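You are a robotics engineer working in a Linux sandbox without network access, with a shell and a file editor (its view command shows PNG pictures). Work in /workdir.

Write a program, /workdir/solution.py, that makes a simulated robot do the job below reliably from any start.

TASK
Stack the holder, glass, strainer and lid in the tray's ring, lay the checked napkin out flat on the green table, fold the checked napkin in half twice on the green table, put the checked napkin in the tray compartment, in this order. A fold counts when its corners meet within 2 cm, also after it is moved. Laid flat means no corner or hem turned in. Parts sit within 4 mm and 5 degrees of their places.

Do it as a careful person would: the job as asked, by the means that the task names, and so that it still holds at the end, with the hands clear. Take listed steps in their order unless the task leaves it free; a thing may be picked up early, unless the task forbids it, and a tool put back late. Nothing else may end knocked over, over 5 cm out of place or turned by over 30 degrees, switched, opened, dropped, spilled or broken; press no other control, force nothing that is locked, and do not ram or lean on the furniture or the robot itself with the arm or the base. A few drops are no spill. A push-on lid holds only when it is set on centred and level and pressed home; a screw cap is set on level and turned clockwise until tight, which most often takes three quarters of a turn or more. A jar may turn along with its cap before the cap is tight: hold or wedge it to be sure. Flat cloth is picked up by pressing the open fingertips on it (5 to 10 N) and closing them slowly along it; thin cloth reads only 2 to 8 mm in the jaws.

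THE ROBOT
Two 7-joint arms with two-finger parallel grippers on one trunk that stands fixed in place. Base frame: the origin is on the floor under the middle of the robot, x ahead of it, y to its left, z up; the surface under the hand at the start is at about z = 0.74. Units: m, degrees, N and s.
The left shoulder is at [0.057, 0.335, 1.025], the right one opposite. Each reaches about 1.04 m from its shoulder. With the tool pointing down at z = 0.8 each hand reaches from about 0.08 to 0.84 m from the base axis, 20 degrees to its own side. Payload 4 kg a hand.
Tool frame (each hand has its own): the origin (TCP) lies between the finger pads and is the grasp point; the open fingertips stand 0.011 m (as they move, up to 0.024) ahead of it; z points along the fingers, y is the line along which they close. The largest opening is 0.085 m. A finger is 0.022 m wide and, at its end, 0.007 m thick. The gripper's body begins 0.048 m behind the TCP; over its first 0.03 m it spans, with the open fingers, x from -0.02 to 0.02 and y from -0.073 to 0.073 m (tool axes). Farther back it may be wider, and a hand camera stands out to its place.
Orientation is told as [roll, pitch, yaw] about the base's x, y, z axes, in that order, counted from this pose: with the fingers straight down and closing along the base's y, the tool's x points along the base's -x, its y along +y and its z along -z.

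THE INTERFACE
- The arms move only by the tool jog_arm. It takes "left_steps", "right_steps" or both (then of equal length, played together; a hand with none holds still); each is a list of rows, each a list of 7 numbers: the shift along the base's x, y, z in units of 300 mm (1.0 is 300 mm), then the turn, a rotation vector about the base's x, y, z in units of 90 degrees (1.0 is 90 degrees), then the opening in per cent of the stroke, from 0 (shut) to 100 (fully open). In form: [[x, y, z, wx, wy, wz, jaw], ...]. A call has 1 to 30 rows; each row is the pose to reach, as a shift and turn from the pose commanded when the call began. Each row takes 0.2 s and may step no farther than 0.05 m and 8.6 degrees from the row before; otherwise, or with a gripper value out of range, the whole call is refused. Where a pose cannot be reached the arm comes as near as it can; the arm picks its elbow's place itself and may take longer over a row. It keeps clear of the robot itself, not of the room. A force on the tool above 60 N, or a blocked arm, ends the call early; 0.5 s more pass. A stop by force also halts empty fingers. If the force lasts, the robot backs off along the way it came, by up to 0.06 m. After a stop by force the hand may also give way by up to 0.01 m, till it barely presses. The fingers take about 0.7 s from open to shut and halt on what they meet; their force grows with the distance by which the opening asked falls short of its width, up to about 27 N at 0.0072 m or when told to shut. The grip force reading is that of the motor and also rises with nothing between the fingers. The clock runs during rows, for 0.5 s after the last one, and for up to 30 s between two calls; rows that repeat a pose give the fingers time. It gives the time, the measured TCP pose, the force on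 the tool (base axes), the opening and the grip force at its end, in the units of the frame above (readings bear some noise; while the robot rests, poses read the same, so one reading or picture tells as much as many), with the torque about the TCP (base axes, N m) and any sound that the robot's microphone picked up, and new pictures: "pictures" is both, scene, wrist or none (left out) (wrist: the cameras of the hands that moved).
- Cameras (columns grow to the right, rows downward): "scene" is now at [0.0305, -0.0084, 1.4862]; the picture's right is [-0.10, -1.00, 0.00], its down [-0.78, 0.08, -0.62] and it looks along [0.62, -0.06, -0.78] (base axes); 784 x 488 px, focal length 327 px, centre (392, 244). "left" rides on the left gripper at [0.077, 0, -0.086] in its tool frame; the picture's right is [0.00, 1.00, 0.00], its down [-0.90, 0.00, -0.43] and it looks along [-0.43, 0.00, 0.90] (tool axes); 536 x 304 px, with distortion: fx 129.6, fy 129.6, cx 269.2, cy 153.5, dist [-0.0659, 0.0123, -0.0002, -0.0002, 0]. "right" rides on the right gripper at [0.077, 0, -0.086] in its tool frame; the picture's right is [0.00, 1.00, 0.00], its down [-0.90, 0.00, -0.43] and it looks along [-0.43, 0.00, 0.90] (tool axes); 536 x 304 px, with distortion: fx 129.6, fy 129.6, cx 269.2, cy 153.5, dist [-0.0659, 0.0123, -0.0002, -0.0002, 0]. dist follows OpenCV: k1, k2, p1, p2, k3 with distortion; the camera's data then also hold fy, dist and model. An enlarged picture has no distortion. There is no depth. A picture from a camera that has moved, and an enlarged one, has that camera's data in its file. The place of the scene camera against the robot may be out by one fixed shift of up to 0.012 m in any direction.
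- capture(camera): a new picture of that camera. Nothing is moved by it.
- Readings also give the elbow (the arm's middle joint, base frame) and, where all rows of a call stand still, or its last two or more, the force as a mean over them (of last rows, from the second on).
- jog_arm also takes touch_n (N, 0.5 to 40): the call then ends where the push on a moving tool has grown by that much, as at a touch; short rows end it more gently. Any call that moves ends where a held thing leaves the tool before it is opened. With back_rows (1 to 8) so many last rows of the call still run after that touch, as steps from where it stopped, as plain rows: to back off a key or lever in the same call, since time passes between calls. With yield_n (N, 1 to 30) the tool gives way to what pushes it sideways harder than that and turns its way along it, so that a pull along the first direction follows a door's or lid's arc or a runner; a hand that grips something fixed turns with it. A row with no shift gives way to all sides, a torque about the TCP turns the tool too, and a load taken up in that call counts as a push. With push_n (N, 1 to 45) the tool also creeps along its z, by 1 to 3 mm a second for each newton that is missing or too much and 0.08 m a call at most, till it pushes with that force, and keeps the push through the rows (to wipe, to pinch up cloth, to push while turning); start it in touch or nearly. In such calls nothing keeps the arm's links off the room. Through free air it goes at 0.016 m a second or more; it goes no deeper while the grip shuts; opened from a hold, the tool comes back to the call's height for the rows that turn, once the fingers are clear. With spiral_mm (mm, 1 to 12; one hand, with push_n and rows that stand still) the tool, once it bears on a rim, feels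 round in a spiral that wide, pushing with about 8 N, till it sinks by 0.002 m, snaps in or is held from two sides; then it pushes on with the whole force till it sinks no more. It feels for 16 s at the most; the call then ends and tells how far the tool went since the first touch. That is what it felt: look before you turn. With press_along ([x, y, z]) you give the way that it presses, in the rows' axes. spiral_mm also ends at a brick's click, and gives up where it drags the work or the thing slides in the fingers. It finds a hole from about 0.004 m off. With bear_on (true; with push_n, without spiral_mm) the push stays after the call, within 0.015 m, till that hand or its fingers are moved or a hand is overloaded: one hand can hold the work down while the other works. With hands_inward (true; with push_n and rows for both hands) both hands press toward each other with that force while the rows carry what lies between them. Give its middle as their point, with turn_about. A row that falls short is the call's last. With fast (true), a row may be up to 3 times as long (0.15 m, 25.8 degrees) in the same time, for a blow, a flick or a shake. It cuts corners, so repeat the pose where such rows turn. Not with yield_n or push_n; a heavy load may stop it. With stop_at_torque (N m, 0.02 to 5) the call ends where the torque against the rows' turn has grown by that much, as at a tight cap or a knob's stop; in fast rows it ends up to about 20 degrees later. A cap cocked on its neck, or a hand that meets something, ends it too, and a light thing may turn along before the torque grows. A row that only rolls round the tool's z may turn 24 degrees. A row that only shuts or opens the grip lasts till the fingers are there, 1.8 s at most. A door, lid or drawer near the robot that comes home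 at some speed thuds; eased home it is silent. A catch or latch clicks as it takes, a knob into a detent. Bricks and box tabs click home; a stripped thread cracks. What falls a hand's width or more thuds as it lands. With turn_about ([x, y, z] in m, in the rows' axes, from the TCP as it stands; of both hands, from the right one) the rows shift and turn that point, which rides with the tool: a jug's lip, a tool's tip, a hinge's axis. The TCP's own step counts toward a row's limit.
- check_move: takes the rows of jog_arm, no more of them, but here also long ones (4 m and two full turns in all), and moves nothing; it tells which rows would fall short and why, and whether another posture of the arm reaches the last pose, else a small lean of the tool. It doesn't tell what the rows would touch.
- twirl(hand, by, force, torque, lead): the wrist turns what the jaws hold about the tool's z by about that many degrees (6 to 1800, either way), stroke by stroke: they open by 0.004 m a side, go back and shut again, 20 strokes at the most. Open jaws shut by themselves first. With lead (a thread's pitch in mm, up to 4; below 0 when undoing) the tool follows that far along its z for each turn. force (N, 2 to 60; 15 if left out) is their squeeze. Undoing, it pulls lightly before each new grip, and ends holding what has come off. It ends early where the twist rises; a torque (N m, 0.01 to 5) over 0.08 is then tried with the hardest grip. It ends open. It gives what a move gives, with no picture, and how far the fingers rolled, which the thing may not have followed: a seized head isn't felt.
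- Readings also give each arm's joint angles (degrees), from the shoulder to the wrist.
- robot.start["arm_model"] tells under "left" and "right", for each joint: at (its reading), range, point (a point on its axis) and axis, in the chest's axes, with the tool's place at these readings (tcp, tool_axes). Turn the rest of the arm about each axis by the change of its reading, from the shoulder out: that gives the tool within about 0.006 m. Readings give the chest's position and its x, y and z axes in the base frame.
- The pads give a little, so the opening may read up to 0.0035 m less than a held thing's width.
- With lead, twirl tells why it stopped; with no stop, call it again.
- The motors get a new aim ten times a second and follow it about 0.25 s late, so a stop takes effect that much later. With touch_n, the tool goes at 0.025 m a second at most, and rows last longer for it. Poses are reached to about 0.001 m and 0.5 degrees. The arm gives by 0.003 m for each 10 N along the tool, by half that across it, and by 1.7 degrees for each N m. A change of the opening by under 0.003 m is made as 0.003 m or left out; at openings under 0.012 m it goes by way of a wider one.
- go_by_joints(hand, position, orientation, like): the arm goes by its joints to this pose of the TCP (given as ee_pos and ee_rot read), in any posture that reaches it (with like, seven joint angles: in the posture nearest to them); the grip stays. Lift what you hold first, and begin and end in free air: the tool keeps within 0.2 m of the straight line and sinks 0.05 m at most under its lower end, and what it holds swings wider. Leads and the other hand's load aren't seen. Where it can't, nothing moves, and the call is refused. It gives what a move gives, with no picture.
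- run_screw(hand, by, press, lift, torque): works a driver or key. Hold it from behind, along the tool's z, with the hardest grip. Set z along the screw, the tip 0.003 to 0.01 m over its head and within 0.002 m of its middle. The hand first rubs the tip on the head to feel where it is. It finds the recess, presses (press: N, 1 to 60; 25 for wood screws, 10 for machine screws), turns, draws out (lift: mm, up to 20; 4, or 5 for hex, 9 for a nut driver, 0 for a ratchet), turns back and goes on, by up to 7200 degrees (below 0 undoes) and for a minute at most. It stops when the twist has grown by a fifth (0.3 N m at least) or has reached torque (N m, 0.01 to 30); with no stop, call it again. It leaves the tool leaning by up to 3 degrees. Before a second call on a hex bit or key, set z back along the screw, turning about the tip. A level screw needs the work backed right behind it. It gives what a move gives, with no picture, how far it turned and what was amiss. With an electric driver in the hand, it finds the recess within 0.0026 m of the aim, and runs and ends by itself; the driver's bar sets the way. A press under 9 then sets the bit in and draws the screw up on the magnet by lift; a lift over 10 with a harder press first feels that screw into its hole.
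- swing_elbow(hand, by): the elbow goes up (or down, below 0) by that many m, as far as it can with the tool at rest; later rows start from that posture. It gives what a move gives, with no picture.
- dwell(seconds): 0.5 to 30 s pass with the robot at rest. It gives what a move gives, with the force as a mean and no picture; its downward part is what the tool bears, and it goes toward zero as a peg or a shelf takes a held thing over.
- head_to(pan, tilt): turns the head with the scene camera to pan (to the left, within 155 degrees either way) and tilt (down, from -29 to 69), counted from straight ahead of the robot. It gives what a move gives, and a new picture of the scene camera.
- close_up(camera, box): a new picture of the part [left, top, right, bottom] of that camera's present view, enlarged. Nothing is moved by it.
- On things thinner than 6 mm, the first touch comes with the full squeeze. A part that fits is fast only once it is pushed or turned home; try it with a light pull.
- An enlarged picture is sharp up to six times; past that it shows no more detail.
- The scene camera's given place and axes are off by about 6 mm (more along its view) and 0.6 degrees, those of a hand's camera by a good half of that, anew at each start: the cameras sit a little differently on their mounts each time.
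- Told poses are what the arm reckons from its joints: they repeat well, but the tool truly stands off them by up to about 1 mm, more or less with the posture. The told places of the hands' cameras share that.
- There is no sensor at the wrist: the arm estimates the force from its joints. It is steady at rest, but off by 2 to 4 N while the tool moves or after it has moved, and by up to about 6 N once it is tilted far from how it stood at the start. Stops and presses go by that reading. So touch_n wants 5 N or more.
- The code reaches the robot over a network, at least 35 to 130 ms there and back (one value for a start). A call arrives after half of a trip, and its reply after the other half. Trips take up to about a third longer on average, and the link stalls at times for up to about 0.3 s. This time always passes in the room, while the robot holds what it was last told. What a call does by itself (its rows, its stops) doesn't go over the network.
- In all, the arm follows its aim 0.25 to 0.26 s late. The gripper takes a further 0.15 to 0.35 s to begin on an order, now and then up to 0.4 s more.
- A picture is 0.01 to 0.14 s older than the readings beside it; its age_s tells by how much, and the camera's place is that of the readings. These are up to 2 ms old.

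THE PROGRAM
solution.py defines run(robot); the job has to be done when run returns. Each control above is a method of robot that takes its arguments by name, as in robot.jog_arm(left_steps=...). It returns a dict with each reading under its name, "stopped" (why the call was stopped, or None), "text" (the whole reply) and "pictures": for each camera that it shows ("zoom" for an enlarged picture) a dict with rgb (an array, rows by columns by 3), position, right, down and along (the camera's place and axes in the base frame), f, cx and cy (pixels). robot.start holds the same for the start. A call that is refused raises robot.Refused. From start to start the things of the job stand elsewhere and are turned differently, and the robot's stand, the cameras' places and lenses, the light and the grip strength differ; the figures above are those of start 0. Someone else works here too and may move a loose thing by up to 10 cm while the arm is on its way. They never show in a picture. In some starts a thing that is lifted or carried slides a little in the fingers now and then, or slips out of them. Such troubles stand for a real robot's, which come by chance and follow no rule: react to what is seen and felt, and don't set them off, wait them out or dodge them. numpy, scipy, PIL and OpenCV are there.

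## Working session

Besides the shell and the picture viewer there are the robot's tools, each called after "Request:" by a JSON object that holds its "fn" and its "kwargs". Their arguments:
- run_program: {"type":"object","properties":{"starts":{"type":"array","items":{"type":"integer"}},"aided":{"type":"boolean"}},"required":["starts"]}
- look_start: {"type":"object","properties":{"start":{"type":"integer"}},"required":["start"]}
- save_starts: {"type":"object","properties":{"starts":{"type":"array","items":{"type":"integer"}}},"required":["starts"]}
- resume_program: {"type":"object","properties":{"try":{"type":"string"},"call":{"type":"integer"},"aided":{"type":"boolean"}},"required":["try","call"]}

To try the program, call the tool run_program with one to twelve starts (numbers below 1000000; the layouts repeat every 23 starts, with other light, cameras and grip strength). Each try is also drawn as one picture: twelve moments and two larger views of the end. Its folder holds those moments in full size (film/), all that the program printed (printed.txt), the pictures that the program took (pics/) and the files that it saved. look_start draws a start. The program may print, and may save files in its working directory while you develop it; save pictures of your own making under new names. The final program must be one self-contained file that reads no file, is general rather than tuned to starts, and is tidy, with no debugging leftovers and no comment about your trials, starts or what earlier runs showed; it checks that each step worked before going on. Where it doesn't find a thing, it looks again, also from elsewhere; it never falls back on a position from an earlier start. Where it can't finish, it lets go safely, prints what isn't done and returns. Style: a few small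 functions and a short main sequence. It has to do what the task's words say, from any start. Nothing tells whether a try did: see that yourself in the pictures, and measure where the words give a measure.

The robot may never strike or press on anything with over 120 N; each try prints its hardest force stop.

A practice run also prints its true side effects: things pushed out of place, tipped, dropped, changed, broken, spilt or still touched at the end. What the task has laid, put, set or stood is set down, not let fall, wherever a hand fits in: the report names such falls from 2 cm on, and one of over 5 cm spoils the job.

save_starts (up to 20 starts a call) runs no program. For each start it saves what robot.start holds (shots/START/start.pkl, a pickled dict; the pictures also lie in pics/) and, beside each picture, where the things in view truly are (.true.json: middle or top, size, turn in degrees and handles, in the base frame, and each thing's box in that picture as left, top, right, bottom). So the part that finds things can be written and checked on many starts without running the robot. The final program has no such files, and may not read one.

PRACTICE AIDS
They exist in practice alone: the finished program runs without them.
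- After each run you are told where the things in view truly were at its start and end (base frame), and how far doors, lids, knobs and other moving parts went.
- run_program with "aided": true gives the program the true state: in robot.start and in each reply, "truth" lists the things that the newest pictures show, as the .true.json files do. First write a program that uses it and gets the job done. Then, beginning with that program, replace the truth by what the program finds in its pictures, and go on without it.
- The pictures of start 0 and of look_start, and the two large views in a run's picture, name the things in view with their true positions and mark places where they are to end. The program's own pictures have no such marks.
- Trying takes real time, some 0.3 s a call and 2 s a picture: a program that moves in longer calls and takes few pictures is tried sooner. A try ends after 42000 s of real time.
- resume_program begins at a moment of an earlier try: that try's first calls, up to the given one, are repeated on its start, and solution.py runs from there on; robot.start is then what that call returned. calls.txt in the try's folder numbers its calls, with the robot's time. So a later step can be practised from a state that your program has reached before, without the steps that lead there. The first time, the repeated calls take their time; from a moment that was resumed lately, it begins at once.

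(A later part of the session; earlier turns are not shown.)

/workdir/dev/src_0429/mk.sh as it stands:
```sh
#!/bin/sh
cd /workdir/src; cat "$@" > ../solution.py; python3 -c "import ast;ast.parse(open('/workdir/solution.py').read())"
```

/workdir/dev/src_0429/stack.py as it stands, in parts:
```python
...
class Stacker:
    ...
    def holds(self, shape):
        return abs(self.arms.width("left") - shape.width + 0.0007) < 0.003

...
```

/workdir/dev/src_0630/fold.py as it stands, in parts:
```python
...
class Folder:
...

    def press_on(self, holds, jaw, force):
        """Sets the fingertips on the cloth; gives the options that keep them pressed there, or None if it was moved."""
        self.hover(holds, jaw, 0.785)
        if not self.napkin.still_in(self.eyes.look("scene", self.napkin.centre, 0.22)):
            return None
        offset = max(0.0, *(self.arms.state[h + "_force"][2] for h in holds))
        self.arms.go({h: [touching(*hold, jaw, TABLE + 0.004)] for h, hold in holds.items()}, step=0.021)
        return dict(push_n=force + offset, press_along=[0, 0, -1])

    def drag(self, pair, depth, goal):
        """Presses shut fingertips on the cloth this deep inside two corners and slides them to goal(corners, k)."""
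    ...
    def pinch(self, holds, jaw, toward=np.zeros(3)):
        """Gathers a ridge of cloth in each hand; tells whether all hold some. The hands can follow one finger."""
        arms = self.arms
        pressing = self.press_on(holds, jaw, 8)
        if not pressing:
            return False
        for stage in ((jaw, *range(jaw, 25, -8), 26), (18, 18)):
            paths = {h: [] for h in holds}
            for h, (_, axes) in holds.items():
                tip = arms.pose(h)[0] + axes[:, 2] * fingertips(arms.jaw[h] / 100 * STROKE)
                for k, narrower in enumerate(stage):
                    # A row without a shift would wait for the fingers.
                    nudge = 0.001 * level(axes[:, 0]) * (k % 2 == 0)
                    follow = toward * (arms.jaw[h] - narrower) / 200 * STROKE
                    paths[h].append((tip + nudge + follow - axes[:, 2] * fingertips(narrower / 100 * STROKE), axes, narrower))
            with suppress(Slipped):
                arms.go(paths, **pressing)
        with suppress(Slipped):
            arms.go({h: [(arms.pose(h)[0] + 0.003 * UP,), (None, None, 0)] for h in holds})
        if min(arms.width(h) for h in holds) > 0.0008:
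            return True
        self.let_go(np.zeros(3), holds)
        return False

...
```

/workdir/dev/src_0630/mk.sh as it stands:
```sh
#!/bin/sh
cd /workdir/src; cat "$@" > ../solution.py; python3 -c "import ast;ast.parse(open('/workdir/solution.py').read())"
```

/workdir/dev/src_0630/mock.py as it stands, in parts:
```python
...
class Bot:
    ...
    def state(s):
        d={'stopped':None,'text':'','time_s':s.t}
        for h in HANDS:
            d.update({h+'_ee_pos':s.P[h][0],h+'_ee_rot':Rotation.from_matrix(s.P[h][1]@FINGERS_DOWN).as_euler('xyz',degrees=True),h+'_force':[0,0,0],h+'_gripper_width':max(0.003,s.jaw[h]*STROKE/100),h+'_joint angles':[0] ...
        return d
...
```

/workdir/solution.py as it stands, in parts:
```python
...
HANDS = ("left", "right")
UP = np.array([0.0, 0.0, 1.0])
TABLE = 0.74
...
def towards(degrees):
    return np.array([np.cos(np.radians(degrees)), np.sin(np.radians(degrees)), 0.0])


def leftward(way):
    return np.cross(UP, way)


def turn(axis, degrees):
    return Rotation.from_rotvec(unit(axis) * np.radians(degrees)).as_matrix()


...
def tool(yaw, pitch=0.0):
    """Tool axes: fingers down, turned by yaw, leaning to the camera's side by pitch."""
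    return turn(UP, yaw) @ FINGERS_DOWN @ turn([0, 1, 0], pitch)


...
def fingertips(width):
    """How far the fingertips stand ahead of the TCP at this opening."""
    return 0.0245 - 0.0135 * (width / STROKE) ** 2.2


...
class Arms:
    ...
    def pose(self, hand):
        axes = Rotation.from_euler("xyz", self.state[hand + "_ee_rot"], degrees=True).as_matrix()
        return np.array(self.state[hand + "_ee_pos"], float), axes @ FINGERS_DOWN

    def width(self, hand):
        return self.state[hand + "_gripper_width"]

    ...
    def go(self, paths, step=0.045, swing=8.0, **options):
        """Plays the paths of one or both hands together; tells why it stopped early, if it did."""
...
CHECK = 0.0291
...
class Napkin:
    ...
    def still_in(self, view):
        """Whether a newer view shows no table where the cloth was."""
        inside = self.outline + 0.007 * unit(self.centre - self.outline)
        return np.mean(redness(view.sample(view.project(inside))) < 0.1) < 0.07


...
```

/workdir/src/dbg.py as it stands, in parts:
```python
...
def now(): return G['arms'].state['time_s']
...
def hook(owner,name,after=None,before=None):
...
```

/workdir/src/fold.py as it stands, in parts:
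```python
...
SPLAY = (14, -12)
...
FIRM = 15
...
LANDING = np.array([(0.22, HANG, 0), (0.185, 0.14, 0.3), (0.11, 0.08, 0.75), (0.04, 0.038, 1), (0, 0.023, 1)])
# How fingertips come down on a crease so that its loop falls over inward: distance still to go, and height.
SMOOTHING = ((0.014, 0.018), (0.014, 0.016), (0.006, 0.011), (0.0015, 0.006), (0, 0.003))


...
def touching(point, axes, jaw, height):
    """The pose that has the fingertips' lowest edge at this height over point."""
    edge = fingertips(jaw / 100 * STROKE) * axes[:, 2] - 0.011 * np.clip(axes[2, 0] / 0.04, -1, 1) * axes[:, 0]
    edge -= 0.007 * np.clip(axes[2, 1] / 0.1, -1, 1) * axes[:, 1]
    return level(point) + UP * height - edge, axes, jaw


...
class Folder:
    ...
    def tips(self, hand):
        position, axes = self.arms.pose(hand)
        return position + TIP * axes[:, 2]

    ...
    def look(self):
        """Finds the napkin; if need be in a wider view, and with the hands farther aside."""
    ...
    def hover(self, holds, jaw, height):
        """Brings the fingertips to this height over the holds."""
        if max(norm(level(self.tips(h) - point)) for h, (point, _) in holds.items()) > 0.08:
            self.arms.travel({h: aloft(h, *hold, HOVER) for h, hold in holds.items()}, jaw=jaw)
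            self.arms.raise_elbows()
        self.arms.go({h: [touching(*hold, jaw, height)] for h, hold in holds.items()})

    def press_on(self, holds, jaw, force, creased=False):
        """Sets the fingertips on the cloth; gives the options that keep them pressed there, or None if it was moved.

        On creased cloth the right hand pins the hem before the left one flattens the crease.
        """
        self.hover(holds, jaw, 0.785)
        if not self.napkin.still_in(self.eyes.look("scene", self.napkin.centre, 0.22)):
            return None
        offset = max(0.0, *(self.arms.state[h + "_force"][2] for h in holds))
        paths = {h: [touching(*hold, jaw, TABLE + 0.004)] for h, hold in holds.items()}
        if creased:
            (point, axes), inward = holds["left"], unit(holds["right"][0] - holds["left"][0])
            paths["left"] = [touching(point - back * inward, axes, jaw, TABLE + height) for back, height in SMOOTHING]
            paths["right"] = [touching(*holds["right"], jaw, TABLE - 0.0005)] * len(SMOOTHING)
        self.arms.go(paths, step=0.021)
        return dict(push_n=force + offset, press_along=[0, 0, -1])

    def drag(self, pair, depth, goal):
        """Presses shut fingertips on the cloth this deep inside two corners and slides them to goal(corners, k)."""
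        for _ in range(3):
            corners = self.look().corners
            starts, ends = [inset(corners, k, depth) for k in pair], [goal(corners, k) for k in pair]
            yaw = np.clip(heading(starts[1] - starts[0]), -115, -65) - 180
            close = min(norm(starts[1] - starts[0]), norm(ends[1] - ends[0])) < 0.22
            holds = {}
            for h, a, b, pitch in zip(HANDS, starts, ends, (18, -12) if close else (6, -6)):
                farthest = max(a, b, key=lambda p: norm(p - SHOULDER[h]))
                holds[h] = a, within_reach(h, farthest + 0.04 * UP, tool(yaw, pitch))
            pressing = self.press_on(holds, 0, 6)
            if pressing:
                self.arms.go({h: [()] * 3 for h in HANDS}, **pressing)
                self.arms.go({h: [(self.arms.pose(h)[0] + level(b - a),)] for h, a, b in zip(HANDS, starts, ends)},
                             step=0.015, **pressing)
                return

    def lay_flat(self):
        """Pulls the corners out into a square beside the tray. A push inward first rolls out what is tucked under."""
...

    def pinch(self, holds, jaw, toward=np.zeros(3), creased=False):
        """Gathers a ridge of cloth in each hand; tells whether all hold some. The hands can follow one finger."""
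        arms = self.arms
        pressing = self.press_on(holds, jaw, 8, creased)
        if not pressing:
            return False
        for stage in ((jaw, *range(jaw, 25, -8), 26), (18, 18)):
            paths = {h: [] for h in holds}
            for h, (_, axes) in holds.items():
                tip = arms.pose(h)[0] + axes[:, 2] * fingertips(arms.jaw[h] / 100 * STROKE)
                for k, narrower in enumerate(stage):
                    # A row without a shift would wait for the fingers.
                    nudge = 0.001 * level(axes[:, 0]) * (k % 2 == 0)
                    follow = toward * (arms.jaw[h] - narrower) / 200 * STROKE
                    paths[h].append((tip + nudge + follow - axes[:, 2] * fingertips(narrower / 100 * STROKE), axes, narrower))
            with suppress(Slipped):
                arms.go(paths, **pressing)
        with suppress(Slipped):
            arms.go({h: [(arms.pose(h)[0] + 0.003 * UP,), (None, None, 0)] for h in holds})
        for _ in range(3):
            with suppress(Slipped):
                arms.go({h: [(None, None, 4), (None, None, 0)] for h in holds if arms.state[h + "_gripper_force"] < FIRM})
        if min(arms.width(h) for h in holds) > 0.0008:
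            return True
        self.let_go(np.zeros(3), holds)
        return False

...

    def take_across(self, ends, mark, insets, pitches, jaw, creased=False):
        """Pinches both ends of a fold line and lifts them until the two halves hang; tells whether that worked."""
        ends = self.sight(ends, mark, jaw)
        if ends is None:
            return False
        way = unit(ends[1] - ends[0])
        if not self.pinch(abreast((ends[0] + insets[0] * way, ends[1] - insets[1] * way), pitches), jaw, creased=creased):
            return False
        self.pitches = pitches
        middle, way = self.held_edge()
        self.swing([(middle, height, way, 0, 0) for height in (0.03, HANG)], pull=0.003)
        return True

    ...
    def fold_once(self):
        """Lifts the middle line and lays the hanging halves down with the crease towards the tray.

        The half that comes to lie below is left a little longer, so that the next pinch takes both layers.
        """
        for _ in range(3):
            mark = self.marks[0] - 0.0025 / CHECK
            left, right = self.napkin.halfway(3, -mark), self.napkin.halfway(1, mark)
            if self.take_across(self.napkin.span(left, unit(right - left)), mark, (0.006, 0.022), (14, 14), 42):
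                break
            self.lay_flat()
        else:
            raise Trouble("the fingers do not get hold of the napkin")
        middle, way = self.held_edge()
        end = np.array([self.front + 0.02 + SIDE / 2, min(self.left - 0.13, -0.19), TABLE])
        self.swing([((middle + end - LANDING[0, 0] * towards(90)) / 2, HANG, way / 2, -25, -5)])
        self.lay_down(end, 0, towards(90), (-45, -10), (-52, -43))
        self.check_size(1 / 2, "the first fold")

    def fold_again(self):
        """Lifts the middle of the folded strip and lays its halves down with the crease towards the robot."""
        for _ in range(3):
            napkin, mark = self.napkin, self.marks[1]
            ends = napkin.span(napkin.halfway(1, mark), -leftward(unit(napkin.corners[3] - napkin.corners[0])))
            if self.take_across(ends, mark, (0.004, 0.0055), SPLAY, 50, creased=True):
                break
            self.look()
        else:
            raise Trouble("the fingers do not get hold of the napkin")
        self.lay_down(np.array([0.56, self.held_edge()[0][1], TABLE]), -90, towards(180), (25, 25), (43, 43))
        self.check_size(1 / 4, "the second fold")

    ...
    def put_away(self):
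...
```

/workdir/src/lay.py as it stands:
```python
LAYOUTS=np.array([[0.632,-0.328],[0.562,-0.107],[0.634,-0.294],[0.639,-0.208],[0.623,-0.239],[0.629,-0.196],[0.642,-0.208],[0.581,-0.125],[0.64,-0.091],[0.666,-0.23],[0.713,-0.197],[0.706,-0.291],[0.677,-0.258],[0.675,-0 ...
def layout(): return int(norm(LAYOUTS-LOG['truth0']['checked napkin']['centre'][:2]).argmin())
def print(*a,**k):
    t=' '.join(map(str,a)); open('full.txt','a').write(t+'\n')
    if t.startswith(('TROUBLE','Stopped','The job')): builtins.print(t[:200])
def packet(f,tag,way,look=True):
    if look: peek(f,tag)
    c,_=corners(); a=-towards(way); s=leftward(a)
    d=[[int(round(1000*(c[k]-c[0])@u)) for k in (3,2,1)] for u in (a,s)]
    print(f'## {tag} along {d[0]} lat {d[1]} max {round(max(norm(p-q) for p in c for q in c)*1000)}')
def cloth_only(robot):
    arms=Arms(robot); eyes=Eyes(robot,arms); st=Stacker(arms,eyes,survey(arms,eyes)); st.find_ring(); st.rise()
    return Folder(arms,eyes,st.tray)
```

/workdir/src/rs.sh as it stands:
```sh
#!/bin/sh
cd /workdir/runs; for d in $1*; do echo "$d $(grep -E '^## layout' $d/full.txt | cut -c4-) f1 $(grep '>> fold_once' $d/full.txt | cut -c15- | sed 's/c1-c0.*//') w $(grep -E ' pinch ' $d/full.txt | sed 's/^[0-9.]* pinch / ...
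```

```bash
cd /workdir/src; python3 - <<'EOF'
s=open('fold.py').read()
s=s.replace('''# How fingertips come down on a crease so that its loop falls over inward: distance still to go, and height.
SMOOTHING = ((0.014, 0.018), (0.014, 0.016), (0.006, 0.011), (0.0015, 0.006), (0, 0.003))
''','')
a=s.index('    def press_on(self'); b=s.index('    def drag(self')
s=s[:a]+'''    def press_on(self, holds, jaw, force):
        """Sets the fingertips on the cloth; gives the options that keep them pressed there, or None if it was moved."""
        self.hover(holds, jaw, 0.785)
        if not self.napkin.still_in(self.eyes.look("scene", self.napkin.centre, 0.22)):
            return None
        offset = max(0.0, *(self.arms.state[h + "_force"][2] for h in holds))
        self.arms.go({h: [touching(*hold, jaw, TABLE + 0.004)] for h, hold in holds.items()}, step=0.021)
        return dict(push_n=force + offset, press_along=[0, 0, -1])

'''+s[b:]
s=s.replace('def pinch(self, holds, jaw, toward=np.zeros(3), creased=False):','def pinch(self, holds, jaw, toward=np.zeros(3), firm=FIRM):')
s=s.replace('self.press_on(holds, jaw, 8, creased)','self.press_on(holds, jaw, 8)')
s=s.replace('"_gripper_force"] < FIRM}','"_gripper_force"] < firm}')
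s=s.replace('pitches, jaw, creased=False):','pitches, jaw, firm=FIRM):').replace('jaw, creased=creased):','jaw, firm=firm):')
s=s.replace('(0.004, 0.0055), SPLAY, 50, creased=True)','(0.004, 0.0035), SPLAY, 50, 0)')
s=s.replace('mark = self.marks[0] - 0.0025 / CHECK','mark = self.marks[0] - 0.0005 / CHECK')
open('fold.py','w').write(s)
EOF
cat >> lay.py <<'EOF'
def tracer():
    def after(r,a,paths,*x,**k):
        if G.get('trace') and paths: print('   trace',now(),[(round(a.jaw[h]),round(a.width(h)*1e4),round(a.state[h+'_gripper_force']),round(a.state[h+'_force'][2]),round((a.pose(h)[0]+a.pose(h)[1][:,2]*fingertips(a.width(h)))[2]*1000-740,1)) for h in HANDS])
    hook(Arms,'go',after)
    hook(Folder,'pinch',lambda *a,**k:G.update(trace=False),lambda *a,**k:G.update(trace=True))
def pick(order,**factors):
    L=layout(); k=order.index(L); v={n:x[k%len(x)] for n,x in factors.items()}; print('## layout',L,v); return v
EOF
cat > xe.py <<'EOF'
def dev(robot):
    v=pick([7,8,9,12,2,1,13,3,14,15,16,18],jaw=[50,64],yaw=[0,3,-3],roll=[0,0,5,5]); tracer()
    f=cloth_only(robot); f.lay_flat(); pi,ta=f.pinch,f.take_across
    f.pinch=lambda holds,*a,**k:pi({h:(p,turn(UP,v['yaw'])@x) for h,(p,x) in holds.items()},*a,**k)
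    f.fold_once()
    def p3(holds,jaw,toward=np.zeros(3),**k):
        if len(holds)==1: holds={h:(p,turn(leftward(toward),-v['roll'])@x) for h,(p,x) in holds.items()}; print('scoop axes',holds['left'][1][:,2])
        r=pi(holds,jaw,toward,**k)
        if len(holds)==1: packet(f,'scooped',180,False)
        else: [f.eyes.look(h,f.tips(h),0.04) for h in HANDS]
        return r
    f.pinch=p3
    f.take_across=lambda e,m,i,p,j,firm:ta(e,m,i,p,v['jaw'],firm)
    try: f.fold_again()
    finally: packet(f,'fold2',180,False)
    try: f.put_away()
    finally: packet(f,'final',85,False)
EOF
./mk.sh $(cat ALL) dbg.py lay.py xe.py; cd ..; python3 - <<'EOF'
import solution as s, numpy as np
ahead=s.towards(180); toward=-ahead; x=s.tool(270)
R=s.turn(s.leftward(toward),-5)@x
print(R[:,2], R[:,1])
for sg in (1,-1): print('finger',sg,sg*0.021*R[:,1])
EOF
```

```text
[ 0.0872 -0.     -0.9962] [ 0.9962 -0.      0.0872]
finger 1 [ 0.0209 -0.      0.0018]
finger -1 [-0.0209  0.     -0.0018]
```

```bash
cd /workdir/src; sed -i "s/holds={h:(p,turn(leftward(toward),-v\['roll'\])@x) for h,(p,x) in holds.items()}; print('scoop axes',holds\['left'\]\[1\]\[:,2\])/holds={h:(p-0.0012*v['roll']*toward,turn(leftward(toward),-v['roll'])@x) for h,(p,x) in holds.items()}/" xe.py; cat xe.py | sed -n 7,9p; ./mk.sh $(cat ALL) dbg.py lay.py xe.py; python3 -c "print([[s for s in range(184,230) if s%23==L][0] for L in [7,8,9,12,2,1,13,3,14,15,16,18]])"
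```

```text
        if len(holds)==1: holds={h:(p-0.0012*v['roll']*toward,turn(leftward(toward),-v['roll'])@x) for h,(p,x) in holds.items()}
        r=pi(holds,jaw,toward,**k)
        if len(holds)==1: packet(f,'scooped',180,False)
[191, 192, 193, 196, 186, 185, 197, 187, 198, 199, 200, 202]
```

Request:
{"fn": "run_program", "kwargs": {"starts": [191,192,193,196,186,185,197,187,198,199,200,202], "aided": true}}

```text
start 191: the program ran to its end; ended at 161 s after 101 calls; force stops 0; side effects: none; picture: runs/084_start191/film.png
truly, at the start (base frame, m): glass holder middle [0.737, 0.384, 0.781], turned 103.0 degrees; tea glass middle [0.612, 0.44, 0.795], turned 26.0 degrees; tea strainer middle [0.5, 0.398, 0.783], turned -90.0 degrees; strainer lid middle [0.416, 0.385, 0.766], turned 75.0 degrees; checked napkin middle [0.581, -0.125, 0.751], its own corners [[0.513, 0.02, 0.741], [0.383, -0.137, 0.741], [0.66, -0.237, 0.741], [0.778, -0.106, 0.741]], 57% lying open; green table top [0.715, 0.11, 0.74], turned -90.0 degrees; tray compartment top [0.528, 0.195, 0.746], turned -90.0 degrees; narrow board middle [0.58, 0.4, 0.746], turned -90.0 degrees; tea tray middle [0.58, 0.195, 0.75], turned -90.0 degrees
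truly, at the end (base frame, m): glass holder middle [0.737, 0.384, 0.781], turned 103.0 degrees; tea glass middle [0.612, 0.44, 0.795], turned 26.0 degrees; tea strainer middle [0.5, 0.398, 0.783], turned -90.0 degrees; strainer lid middle [0.416, 0.385, 0.766], turned 75.0 degrees; checked napkin middle [0.53, 0.203, 0.749], its own corners [[0.452, 0.125, 0.747], [0.462, 0.123, 0.753], [0.466, 0.124, 0.75], [0.456, 0.12, 0.747]], 27% lying open; green table top [0.715, 0.11, 0.74], turned -90.0 degrees; tray compartment top [0.527, 0.195, 0.746], turned -90.0 degrees; narrow board middle [0.58, 0.4, 0.746], turned -90.0 degrees; tea tray middle [0.58, 0.195, 0.75], turned -90.0 degrees

start 192: the program ran to its end; ended at 166 s after 103 calls; force stops 0; side effects: none; picture: runs/084_start192/film.png
truly, at the start (base frame, m): glass holder middle [0.71, 0.41, 0.781], turned -175.0 degrees; tea glass middle [0.607, 0.386, 0.795], turned -93.0 degrees; tea strainer middle [0.524, 0.389, 0.783], turned -93.0 degrees; strainer lid middle [0.405, 0.379, 0.764], turned -83.0 degrees; checked napkin middle [0.64, -0.091, 0.752], its own corners [[0.557, 0.015, 0.741], [0.445, -0.126, 0.741], [0.732, -0.193, 0.741], [0.834, -0.049, 0.741]], 56% lying open; green table top [0.715, 0.11, 0.74], turned -90.0 degrees; tray compartment top [0.528, 0.195, 0.746], turned -90.0 degrees; narrow board middle [0.579, 0.387, 0.746], turned -93.0 degrees; tea tray middle [0.58, 0.195, 0.75], turned -90.0 degrees
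truly, at the end (base frame, m): glass holder middle [0.71, 0.41, 0.781], turned -175.0 degrees; tea glass middle [0.607, 0.386, 0.795], turned -93.0 degrees; tea strainer middle [0.524, 0.389, 0.783], turned -93.0 degrees; strainer lid middle [0.405, 0.379, 0.764], turned -83.0 degrees; checked napkin middle [0.528, 0.198, 0.749], its own corners [[0.448, 0.124, 0.747], [0.453, 0.122, 0.751], [0.459, 0.123, 0.749], [0.45, 0.12, 0.747]], 27% lying open; green table top [0.715, 0.11, 0.74], turned -90.0 degrees; tray compartment top [0.528, 0.195, 0.746], turned -90.0 degrees; narrow board middle [0.579, 0.387, 0.746], turned -93.0 degrees; tea tray middle [0.58, 0.195, 0.75], turned -90.0 degrees

start 193: the program ran to its end; ended at 191 s after 130 calls; force stops 0; side effects: none; picture: runs/084_start193/film.png
truly, at the start (base frame, m): glass holder middle [0.715, 0.295, 0.781], turned 126.0 degrees; tea glass middle [0.617, 0.291, 0.795], turned -89.0 degrees; tea strainer middle [0.509, 0.339, 0.783], turned -1.0 degrees; strainer lid middle [0.416, 0.312, 0.764], turned -89.0 degrees; checked napkin middle [0.666, -0.23, 0.751], its own corners [[0.591, -0.117, 0.74], [0.469, -0.248, 0.741], [0.751, -0.339, 0.741], [0.862, -0.201, 0.741]], 56% lying open; green table top [0.715, 0.01, 0.74], turned -90.0 degrees; tray compartment top [0.528, 0.095, 0.746], turned -90.0 degrees; narrow board middle [0.589, 0.291, 0.746], turned -89.0 degrees; tea tray middle [0.58, 0.095, 0.75], turned -90.0 degrees
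truly, at the end (base frame, m): glass holder middle [0.715, 0.295, 0.781], turned 126.0 degrees; tea glass middle [0.617, 0.291, 0.795], turned -89.0 degrees; tea strainer middle [0.509, 0.339, 0.783], turned -1.0 degrees; strainer lid middle [0.416, 0.312, 0.764], turned -89.0 degrees; checked napkin middle [0.519, 0.086, 0.75], its own corners [[0.437, 0.008, 0.747], [0.434, 0.056, 0.75], [0.453, 0.003, 0.75], [0.442, 0.002, 0.747]], 27% lying open; green table top [0.715, 0.01, 0.74], turned -90.0 degrees; tray compartment top [0.528, 0.095, 0.746], turned -90.0 degrees; narrow board middle [0.589, 0.291, 0.746], turned -89.0 degrees; tea tray middle [0.58, 0.095, 0.75], turned -90.0 degrees

start 196: the program ran to its end; ended at 152 s after 99 calls; force stops 0; side effects: none; picture: runs/084_start196/film.png
truly, at the start (base frame, m): glass holder middle [0.774, 0.299, 0.781], turned 52.0 degrees; tea glass middle [0.666, 0.276, 0.795], turned 157.0 degrees; tea strainer middle [0.568, 0.302, 0.783], turned -88.0 degrees; strainer lid middle [0.478, 0.36, 0.763], turned 128.0 degrees; checked napkin middle [0.677, -0.258, 0.752], its own corners [[0.564, -0.18, 0.74], [0.504, -0.352, 0.741], [0.796, -0.327, 0.741], [0.849, -0.158, 0.741]], 57% lying open; green table top [0.765, 0.01, 0.74], turned -90.0 degrees; tray compartment top [0.578, 0.095, 0.746], turned -90.0 degrees; narrow board middle [0.623, 0.304, 0.746], turned -88.0 degrees; tea tray middle [0.63, 0.095, 0.75], turned -90.0 degrees
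truly, at the end (base frame, m): glass holder middle [0.774, 0.299, 0.781], turned 52.0 degrees; tea glass middle [0.666, 0.276, 0.795], turned 157.0 degrees; tea strainer middle [0.568, 0.302, 0.783], turned -88.0 degrees; strainer lid middle [0.478, 0.36, 0.763], turned 128.0 degrees; checked napkin middle [0.57, 0.089, 0.75], its own corners [[0.488, 0.022, 0.747], [0.486, 0.024, 0.747], [0.505, -0.001, 0.748], [0.497, 0.02, 0.748]], 28% lying open; green table top [0.765, 0.01, 0.74], turned -90.0 degrees; tray compartment top [0.578, 0.095, 0.746], turned -90.0 degrees; narrow board middle [0.623, 0.304, 0.746], turned -88.0 degrees; tea tray middle [0.63, 0.095, 0.75], turned -90.0 degrees

start 186: the program ran to its end; ended at 156 s after 100 calls; force stops 0; side effects: none; picture: runs/084_start186/film.png
truly, at the start (base frame, m): glass holder middle [0.749, 0.306, 0.781], turned 66.0 degrees; tea glass middle [0.658, 0.25, 0.795], turned -90.0 degrees; tea strainer middle [0.575, 0.25, 0.783], turned -90.0 degrees; strainer lid middle [0.496, 0.31, 0.763], turned -103.0 degrees; checked napkin middle [0.634, -0.294, 0.752], its own corners [[0.567, -0.177, 0.741], [0.437, -0.3, 0.741], [0.71, -0.409, 0.741], [0.832, -0.28, 0.741]], 56% lying open; green table top [0.765, -0.04, 0.74], turned -90.0 degrees; tray compartment top [0.578, 0.045, 0.746], turned -90.0 degrees; tea tray middle [0.63, 0.045, 0.75], turned -90.0 degrees
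truly, at the end (base frame, m): glass holder middle [0.749, 0.306, 0.781], turned 66.0 degrees; tea glass middle [0.658, 0.25, 0.795], turned -90.0 degrees; tea strainer middle [0.575, 0.25, 0.783], turned -90.0 degrees; strainer lid middle [0.496, 0.31, 0.763], turned -103.0 degrees; checked napkin middle [0.577, 0.051, 0.75], its own corners [[0.496, -0.025, 0.747], [0.514, -0.029, 0.751], [0.514, -0.027, 0.749], [0.496, -0.026, 0.748]], 27% lying open; green table top [0.765, -0.04, 0.74], turned -90.0 degrees; tray compartment top [0.577, 0.046, 0.746], turned -90.0 degrees; narrow board middle [0.63, 0.25, 0.746], turned -90.0 degrees; tea tray middle [0.63, 0.046, 0.75], turned -90.0 degrees

start 185: the program ran to its end; ended at 155 s after 103 calls; force stops 0; side effects: none; picture: runs/084_start185/film.png
truly, at the start (base frame, m): glass holder middle [0.712, 0.372, 0.774], turned 6.0 degrees; tea glass middle [0.578, 0.415, 0.795], turned -13.0 degrees; tea strainer middle [0.47, 0.384, 0.783], turned -90.0 degrees; strainer lid middle [0.389, 0.403, 0.766], turned 74.0 degrees; checked napkin middle [0.562, -0.107, 0.751], its own corners [[0.485, 0.031, 0.741], [0.366, -0.135, 0.741], [0.649, -0.214, 0.741], [0.757, -0.072, 0.741]], 57% lying open; green table top [0.665, 0.11, 0.74], turned -90.0 degrees; tray compartment top [0.478, 0.195, 0.746], turned -90.0 degrees; narrow board middle [0.525, 0.384, 0.746], turned -90.0 degrees; tea tray middle [0.53, 0.195, 0.75], turned -90.0 degrees
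truly, at the end (base frame, m): glass holder middle [0.712, 0.372, 0.774], turned 6.0 degrees; tea glass middle [0.578, 0.415, 0.795], turned -13.0 degrees; tea strainer middle [0.47, 0.385, 0.783], turned -90.0 degrees; strainer lid middle [0.389, 0.403, 0.766], turned 74.0 degrees; checked napkin middle [0.475, 0.2, 0.749], its own corners [[0.396, 0.129, 0.747], [0.391, 0.132, 0.75], [0.392, 0.132, 0.749], [0.397, 0.128, 0.747]], 26% lying open; green table top [0.665, 0.11, 0.74], turned -90.0 degrees; tray compartment top [0.478, 0.195, 0.746], turned -90.0 degrees; narrow board middle [0.525, 0.384, 0.746], turned -90.0 degrees; tea tray middle [0.53, 0.195, 0.75], turned -90.0 degrees

start 197: the program ran to its end; ended at 180 s after 117 calls; force stops 0; side effects: none; picture: runs/084_start197/film.png
truly, at the start (base frame, m): glass holder middle [0.77, 0.455, 0.781], turned 69.0 degrees; tea glass middle [0.665, 0.453, 0.795], turned -23.0 degrees; tea strainer middle [0.564, 0.425, 0.783], turned 158.0 degrees; strainer lid middle [0.464, 0.401, 0.766], turned 140.0 degrees; checked napkin middle [0.675, -0.157, 0.751], its own corners [[0.626, -0.03, 0.74], [0.479, -0.138, 0.741], [0.734, -0.281, 0.741], [0.873, -0.17, 0.741]], 57% lying open; green table top [0.765, 0.11, 0.74], turned -90.0 degrees; tray compartment top [0.578, 0.195, 0.746], turned -90.0 degrees; narrow board middle [0.628, 0.409, 0.746], turned -86.0 degrees; tea tray middle [0.63, 0.195, 0.75], turned -90.0 degrees
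truly, at the end (base frame, m): glass holder middle [0.77, 0.455, 0.781], turned 69.0 degrees; tea glass middle [0.665, 0.453, 0.795], turned -23.0 degrees; tea strainer middle [0.564, 0.425, 0.783], turned 158.0 degrees; strainer lid middle [0.464, 0.401, 0.766], turned 140.0 degrees; checked napkin middle [0.549, 0.19, 0.751], its own corners [[0.465, 0.127, 0.767], [0.466, 0.173, 0.765], [0.476, 0.113, 0.76], [0.466, 0.115, 0.764]], 26% lying open; green table top [0.765, 0.11, 0.74], turned -90.0 degrees; tray compartment top [0.578, 0.195, 0.746], turned -90.0 degrees; narrow board middle [0.628, 0.409, 0.746], turned -86.0 degrees; tea tray middle [0.63, 0.195, 0.75], turned -90.0 degrees

start 187: the program ran to its end; ended at 153 s after 100 calls; force stops 0; side effects: none; picture: runs/084_start187/film.png
truly, at the start (base frame, m): glass holder middle [0.725, 0.345, 0.781], turned -28.0 degrees; tea glass middle [0.616, 0.324, 0.795], turned -86.0 degrees; tea strainer middle [0.533, 0.319, 0.783], turned -86.0 degrees; strainer lid middle [0.447, 0.345, 0.766], turned 120.0 degrees; checked napkin middle [0.639, -0.208, 0.752], its own corners [[0.576, -0.089, 0.74], [0.441, -0.213, 0.741], [0.714, -0.323, 0.741], [0.837, -0.195, 0.741]], 56% lying open; green table top [0.715, 0.01, 0.74], turned -90.0 degrees; tray compartment top [0.528, 0.095, 0.746], turned -90.0 degrees; narrow board middle [0.588, 0.322, 0.746], turned -86.0 degrees; tea tray middle [0.58, 0.095, 0.75], turned -90.0 degrees
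truly, at the end (base frame, m): glass holder middle [0.725, 0.345, 0.781], turned -28.0 degrees; tea glass middle [0.616, 0.324, 0.795], turned -86.0 degrees; tea strainer middle [0.533, 0.319, 0.783], turned -86.0 degrees; strainer lid middle [0.447, 0.345, 0.766], turned 120.0 degrees; checked napkin middle [0.511, 0.097, 0.75], its own corners [[0.433, 0.03, 0.747], [0.422, 0.038, 0.75], [0.421, 0.035, 0.749], [0.436, 0.026, 0.747]], 27% lying open; green table top [0.715, 0.01, 0.74], turned -90.0 degrees; tray compartment top [0.527, 0.095, 0.746], turned -90.0 degrees; narrow board middle [0.588, 0.322, 0.746], turned -86.0 degrees; tea tray middle [0.58, 0.095, 0.75], turned -90.0 degrees

start 198: the program ran to its end; ended at 150 s after 101 calls; force stops 0; side effects: none; picture: runs/084_start198/film.png
truly, at the start (base frame, m): glass holder middle [0.764, 0.26, 0.781], turned -87.0 degrees; tea glass middle [0.672, 0.261, 0.795], turned -87.0 degrees; tea strainer middle [0.589, 0.257, 0.783], turned -87.0 degrees; strainer lid middle [0.481, 0.268, 0.766], turned 101.0 degrees; checked napkin middle [0.684, -0.291, 0.752], its own corners [[0.587, -0.195, 0.741], [0.495, -0.349, 0.741], [0.787, -0.382, 0.741], [0.871, -0.226, 0.741]], 57% lying open; green table top [0.765, -0.04, 0.74], turned -90.0 degrees; tray compartment top [0.578, 0.045, 0.746], turned -90.0 degrees; tea tray middle [0.63, 0.045, 0.75], turned -90.0 degrees; narrow board middle [0.644, 0.259, 0.746], turned -87.0 degrees
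truly, at the end (base frame, m): glass holder middle [0.764, 0.26, 0.781], turned -87.0 degrees; tea glass middle [0.672, 0.261, 0.795], turned -87.0 degrees; tea strainer middle [0.589, 0.257, 0.783], turned -87.0 degrees; strainer lid middle [0.481, 0.268, 0.766], turned 101.0 degrees; checked napkin middle [0.567, 0.046, 0.751], its own corners [[0.478, -0.017, 0.747], [0.487, 0.012, 0.751], [0.496, -0.035, 0.749], [0.484, -0.033, 0.747]], 26% lying open; green table top [0.765, -0.04, 0.74], turned -90.0 degrees; tray compartment top [0.577, 0.048, 0.746], turned -90.0 degrees; narrow board middle [0.644, 0.259, 0.746], turned -87.0 degrees; tea tray middle [0.63, 0.048, 0.75], turned -90.0 degrees

start 199: the program ran to its end; ended at 154 s after 100 calls; force stops 0; side effects: none; picture: runs/084_start199/film.png
truly, at the start (base frame, m): glass holder middle [0.69, 0.277, 0.781], turned -94.0 degrees; tea glass middle [0.608, 0.27, 0.795], turned 1.0 degrees; tea strainer middle [0.516, 0.293, 0.783], turned -94.0 degrees; strainer lid middle [0.441, 0.298, 0.766], turned -94.0 degrees; checked napkin middle [0.603, -0.328, 0.752], its own corners [[0.53, -0.214, 0.74], [0.406, -0.346, 0.741], [0.685, -0.437, 0.741], [0.799, -0.302, 0.741]], 57% lying open; green table top [0.715, -0.04, 0.74], turned -90.0 degrees; tray compartment top [0.528, 0.045, 0.746], turned -90.0 degrees; narrow board middle [0.571, 0.29, 0.746], turned -94.0 degrees; tea tray middle [0.58, 0.045, 0.75], turned -90.0 degrees
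truly, at the end (base frame, m): glass holder middle [0.69, 0.277, 0.781], turned -94.0 degrees; tea glass middle [0.608, 0.27, 0.795], turned 1.0 degrees; tea strainer middle [0.516, 0.293, 0.783], turned -94.0 degrees; strainer lid middle [0.441, 0.298, 0.766], turned -94.0 degrees; checked napkin middle [0.523, 0.046, 0.75], its own corners [[0.458, -0.031, 0.747], [0.445, -0.019, 0.748], [0.448, -0.045, 0.747], [0.465, -0.04, 0.747]], 29% lying open; green table top [0.715, -0.04, 0.74], turned -90.0 degrees; tray compartment top [0.528, 0.045, 0.746], turned -90.0 degrees; narrow board middle [0.571, 0.29, 0.746], turned -94.0 degrees; tea tray middle [0.58, 0.045, 0.75], turned -90.0 degrees

start 200: the program ran to its end; ended at 163 s after 104 calls; force stops 0; side effects: none; picture: runs/084_start200/film.png
truly, at the start (base frame, m): glass holder middle [0.771, 0.412, 0.78], turned 177.0 degrees; tea glass middle [0.633, 0.53, 0.769], turned -175.0 degrees; tea strainer middle [0.545, 0.398, 0.783], turned -89.0 degrees; strainer lid middle [0.461, 0.374, 0.766], turned 121.0 degrees; checked napkin middle [0.626, -0.146, 0.752], its own corners [[0.54, -0.042, 0.741], [0.433, -0.187, 0.741], [0.721, -0.245, 0.741], [0.818, -0.098, 0.741]], 56% lying open; green table top [0.715, 0.11, 0.74], turned -90.0 degrees; tray compartment top [0.528, 0.195, 0.746], turned -90.0 degrees; narrow board middle [0.6, 0.399, 0.746], turned -89.0 degrees; tea tray middle [0.58, 0.195, 0.75], turned -90.0 degrees
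truly, at the end (base frame, m): glass holder middle [0.771, 0.412, 0.78], turned 177.0 degrees; tea glass middle [0.633, 0.53, 0.769], turned -175.0 degrees; tea strainer middle [0.545, 0.398, 0.783], turned -89.0 degrees; strainer lid middle [0.461, 0.374, 0.766], turned 121.0 degrees; checked napkin middle [0.524, 0.198, 0.749], its own corners [[0.444, 0.124, 0.747], [0.445, 0.151, 0.751], [0.454, 0.12, 0.749], [0.441, 0.12, 0.748]], 26% lying open; green table top [0.715, 0.11, 0.74], turned -90.0 degrees; tray compartment top [0.528, 0.195, 0.746], turned -90.0 degrees; narrow board middle [0.6, 0.399, 0.746], turned -89.0 degrees; tea tray middle [0.58, 0.195, 0.75], turned -90.0 degrees

start 202: the program ran to its end; ended at 146 s after 100 calls; force stops 0; side effects: none; picture: runs/084_start202/film.png
truly, at the start (base frame, m): glass holder middle [0.75, 0.275, 0.779], turned -130.0 degrees; tea glass middle [0.632, 0.266, 0.795], turned -11.0 degrees; tea strainer middle [0.518, 0.256, 0.783], turned -95.0 degrees; strainer lid middle [0.443, 0.262, 0.766], turned -95.0 degrees; checked napkin middle [0.634, -0.264, 0.751], its own corners [[0.577, -0.142, 0.741], [0.436, -0.257, 0.741], [0.7, -0.382, 0.741], [0.832, -0.264, 0.741]], 56% lying open; green table top [0.715, -0.04, 0.74], turned -90.0 degrees; tray compartment top [0.528, 0.045, 0.746], turned -90.0 degrees; narrow board middle [0.572, 0.251, 0.746], turned -95.0 degrees; tea tray middle [0.58, 0.045, 0.75], turned -90.0 degrees
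truly, at the end (base frame, m): glass holder middle [0.75, 0.275, 0.779], turned -130.0 degrees; tea glass middle [0.632, 0.266, 0.795], turned -11.0 degrees; tea strainer middle [0.518, 0.256, 0.783], turned -95.0 degrees; strainer lid middle [0.443, 0.262, 0.766], turned -95.0 degrees; checked napkin middle [0.516, 0.046, 0.75], its own corners [[0.439, -0.026, 0.747], [0.434, -0.018, 0.75], [0.431, -0.022, 0.749], [0.439, -0.028, 0.748]], 26% lying open; green table top [0.715, -0.04, 0.74], turned -90.0 degrees; tray compartment top [0.528, 0.045, 0.746], turned -90.0 degrees; narrow board middle [0.572, 0.251, 0.746], turned -95.0 degrees; tea tray middle [0.58, 0.045, 0.75], turned -90.0 degrees
```

```bash
cd /workdir/src; ./rs.sh 084; python3 tb.py 084 | cut -c1-200
```

```text
084_start185 layout 1 {'jaw': 64, 'yaw': -3, 'roll': 0} f1 c3-c0 [0, -5, -1] c2-c1 [-1, 2, -5]  w [2@23, 2@23] [53@16, 36@23] [27@22] 
      fold2 along [6, 11, 6] lat [2, -4, -9] max 12|final along [1, -3, -3] lat [1, -4, -5] max 8|
084_start186 layout 2 {'jaw': 50, 'yaw': 3, 'roll': 0} f1 c3-c0 [6, -8, 0] c2-c1 [8, 1, 0]  w [19@43, 19@43] [19@5, 41@8] [24@43] 
      fold2 along [5, 6, 9] lat [-1, 11, 12] max 15|final along [1, 0, 2] lat [0, 18, 18] max 19|
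084_start187 layout 3 {'jaw': 64, 'yaw': 3, 'roll': 5} f1 c3-c0 [-1, -3, -1] c2-c1 [0, 0, -4]  w [2@34, 2@35] [24@35, 56@4] [2@34] 
      fold2 along [12, 16, 10] lat [7, -9, -8] max 18|final along [4, -4, -7] lat [3, -12, -12] max 19|
084_start191 layout 7 {'jaw': 50, 'yaw': 0, 'roll': 0} f1 c3-c0 [-2, -3, -1] c2-c1 [2, 2, -4]  w [21@29, 21@30] [48@8, 6@7] [28@30] 
      fold2 along [10, 10, 6] lat [4, 11, 4] max 15|final along [5, 0, 1] lat [4, 14, 10] max 14|
084_start192 layout 8 {'jaw': 64, 'yaw': 3, 'roll': 0} f1 c3-c0 [0, -8, 0] c2-c1 [1, 0, -2]  w [19@28, 19@29] [61@3, 46@8] [27@29] 
      fold2 along [11, 10, 9] lat [2, 8, -1] max 13|final along [4, 0, 2] lat [2, 11, 5] max 11|
084_start193 layout 9 {'jaw': 50, 'yaw': -3, 'roll': 5} f1 c3-c0 [0, -3, -1] c2-c1 [2, 2, -1]  w [19@33, 19@33] [37@7, 68@3] False [(0.026, 0.1, -1.1)] False [(0.026, 0.0, 0.1)] [71@28] 
      fold2 along [7, 7, -1] lat [4, 11, 0] max 14|final along [6, 4, -48] lat [6, 16, -7] max 56|
084_start196 layout 12 {'jaw': 64, 'yaw': 0, 'roll': 5} f1 c3-c0 [0, -9, 0] c2-c1 [2, 0, -4]  w [2@41, 2@40] [75@36, 48@5] [16@40] 
      fold2 along [1, 20, 16] lat [12, 22, 10] max 30|final along [1, 21, -2] lat [9, 19, -2] max 31|
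084_start197 layout 13 {'jaw': 50, 'yaw': 0, 'roll': 5} f1 c3-c0 [1, -5, 0] c2-c1 [3, 1, 0]  w [2@22, 2@21] [62@4, 47@5] [86@21] [16@21] 
      fold2 along [12, 15, 9] lat [5, 12, -1] max 19|final along [12, 13, -46] lat [2, 12, -3] max 61|
084_start198 layout 14 {'jaw': 50, 'yaw': -3, 'roll': 0} f1 c3-c0 [-5, -5, -1] c2-c1 [0, 0, -5]  w [19@33, 19@33] [29@33, 48@8] [16@33] 
      fold2 along [16, 15, 9] lat [8, 15, 2] max 21|final along [15, 16, -30] lat [7, 20, 6] max 48|
084_start199 layout 15 {'jaw': 64, 'yaw': 0, 'roll': 0} f1 c3-c0 [3, -8, 0] c2-c1 [5, 0, -1]  w [2@29, 2@29] [49@4, 23@29] [17@29] 
      fold2 along [10, 13, 5] lat [5, -15, -9] max 20|final along [8, 15, -11] lat [8, -9, -14] max 29|
084_start200 layout 16 {'jaw': 50, 'yaw': 3, 'roll': 5} f1 c3-c0 [0, -8, 0] c2-c1 [3, 0, -4]  w [21@36, 21@36] [36@4, 32@37] [23@36] 
      fold2 along [12, 11, 11] lat [-2, 4, 0] max 13|final along [4, 3, -27] lat [-3, 10, -1] max 32|
084_start202 layout 18 {'jaw': 64, 'yaw': -3, 'roll': 5} f1 c3-c0 [1, -4, 0] c2-c1 [1, 1, -1]  w [2@28, 2@28] [28@28, 31@27] [25@27] 
      fold2 along [7, 9, 6] lat [0, -8, -3] max 12|final along [2, -3, -8] lat [0, -8, -6] max 11|
084_185 f1y [-5  2] top 0.753 0.764 w [27, 32] 22 pin [-139, 134, 135, -134] hang dz [-1 -3] dy [0 1] sep 18 f2 al [6 5] 6 fin  8
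084_186 f1y [-8  1] top 0.756 0.764 w [19, 31] 6 pin [-144, 138, 143, -143] hang dz [-3 -1] dy [-4 -5] sep 32 f2 al [ 5 -3] 9 fin  19
084_187 f1y [-3  0] top 0.755 0.765 w [24, 56] 35 pin [-140, 135, 136, -140] hang dz [-11  -5] dy [8 2] sep 27 f2 al [12  6] 10 fin  19
084_191 f1y [-3  2] top 0.754 0.767 w [39, 55] 6 pin [-143, 141, 141, -143] hang dz [-5 -9] dy [ 1 10] sep 20 f2 al [10  4] 6 fin  14
084_192 f1y [-8  0] top 0.755 0.765 w [27, 46] 29 pin [-137, 145, 145, -135] hang dz [-5 -3] dy [4 7] sep 20 f2 al [11  1] 9 fin  11
084_193 f1y [-3  2] top 0.753 0.763 w [37, 28] 34 pin [-141, 143, 144, -141] hang dz [ -6 -11] dy [ 7 12] sep 36 f2 al [7 8] -1 fin  56
084_196 f1y [-9  0] top 0.755 0.766 w [60, 44] 29 pin [-135, 141, 141, -134] hang dz [ 3 -3] dy [0 7] sep 48 f2 al [1 4] 16 fin  31
084_197 f1y [-5  1] top 0.755 0.767 w [27, 47] 22 pin [-140, 145, 148, -139] hang dz [-8 -8] dy [-5  9] sep 15 f2 al [12  6] 9 fin  61
084_198 f1y [-5  0] top 0.754 0.769 w [29, 43] 34 pin [-142, 141, 140, -146] hang dz [-10  -7] dy [ 1 13] sep 20 f2 al [16  6] 9 fin  48
084_199 f1y [-8  0] top 0.755 0.768 w [29, 23] 30 pin [-138, 142, 145, -132] hang dz [-4 -9] dy [ 0 -5] sep 6 f2 al [10  8] 5 fin  29
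084_200 f1y [-8  0] top 0.755 0.766 w [36, 32] 37 pin [-144, 140, 141, -143] hang dz [-6 -2] dy [-3  4] sep 20 f2 al [12  0] 11 fin  32
084_202 f1y [-4  1] top 0.753 0.764 w [28, 31] 28 pin [-144, 142, 140, -144] hang dz [-4 -4] dy [-1 -3] sep 19 f2 al [7 3] 6 fin  11
```

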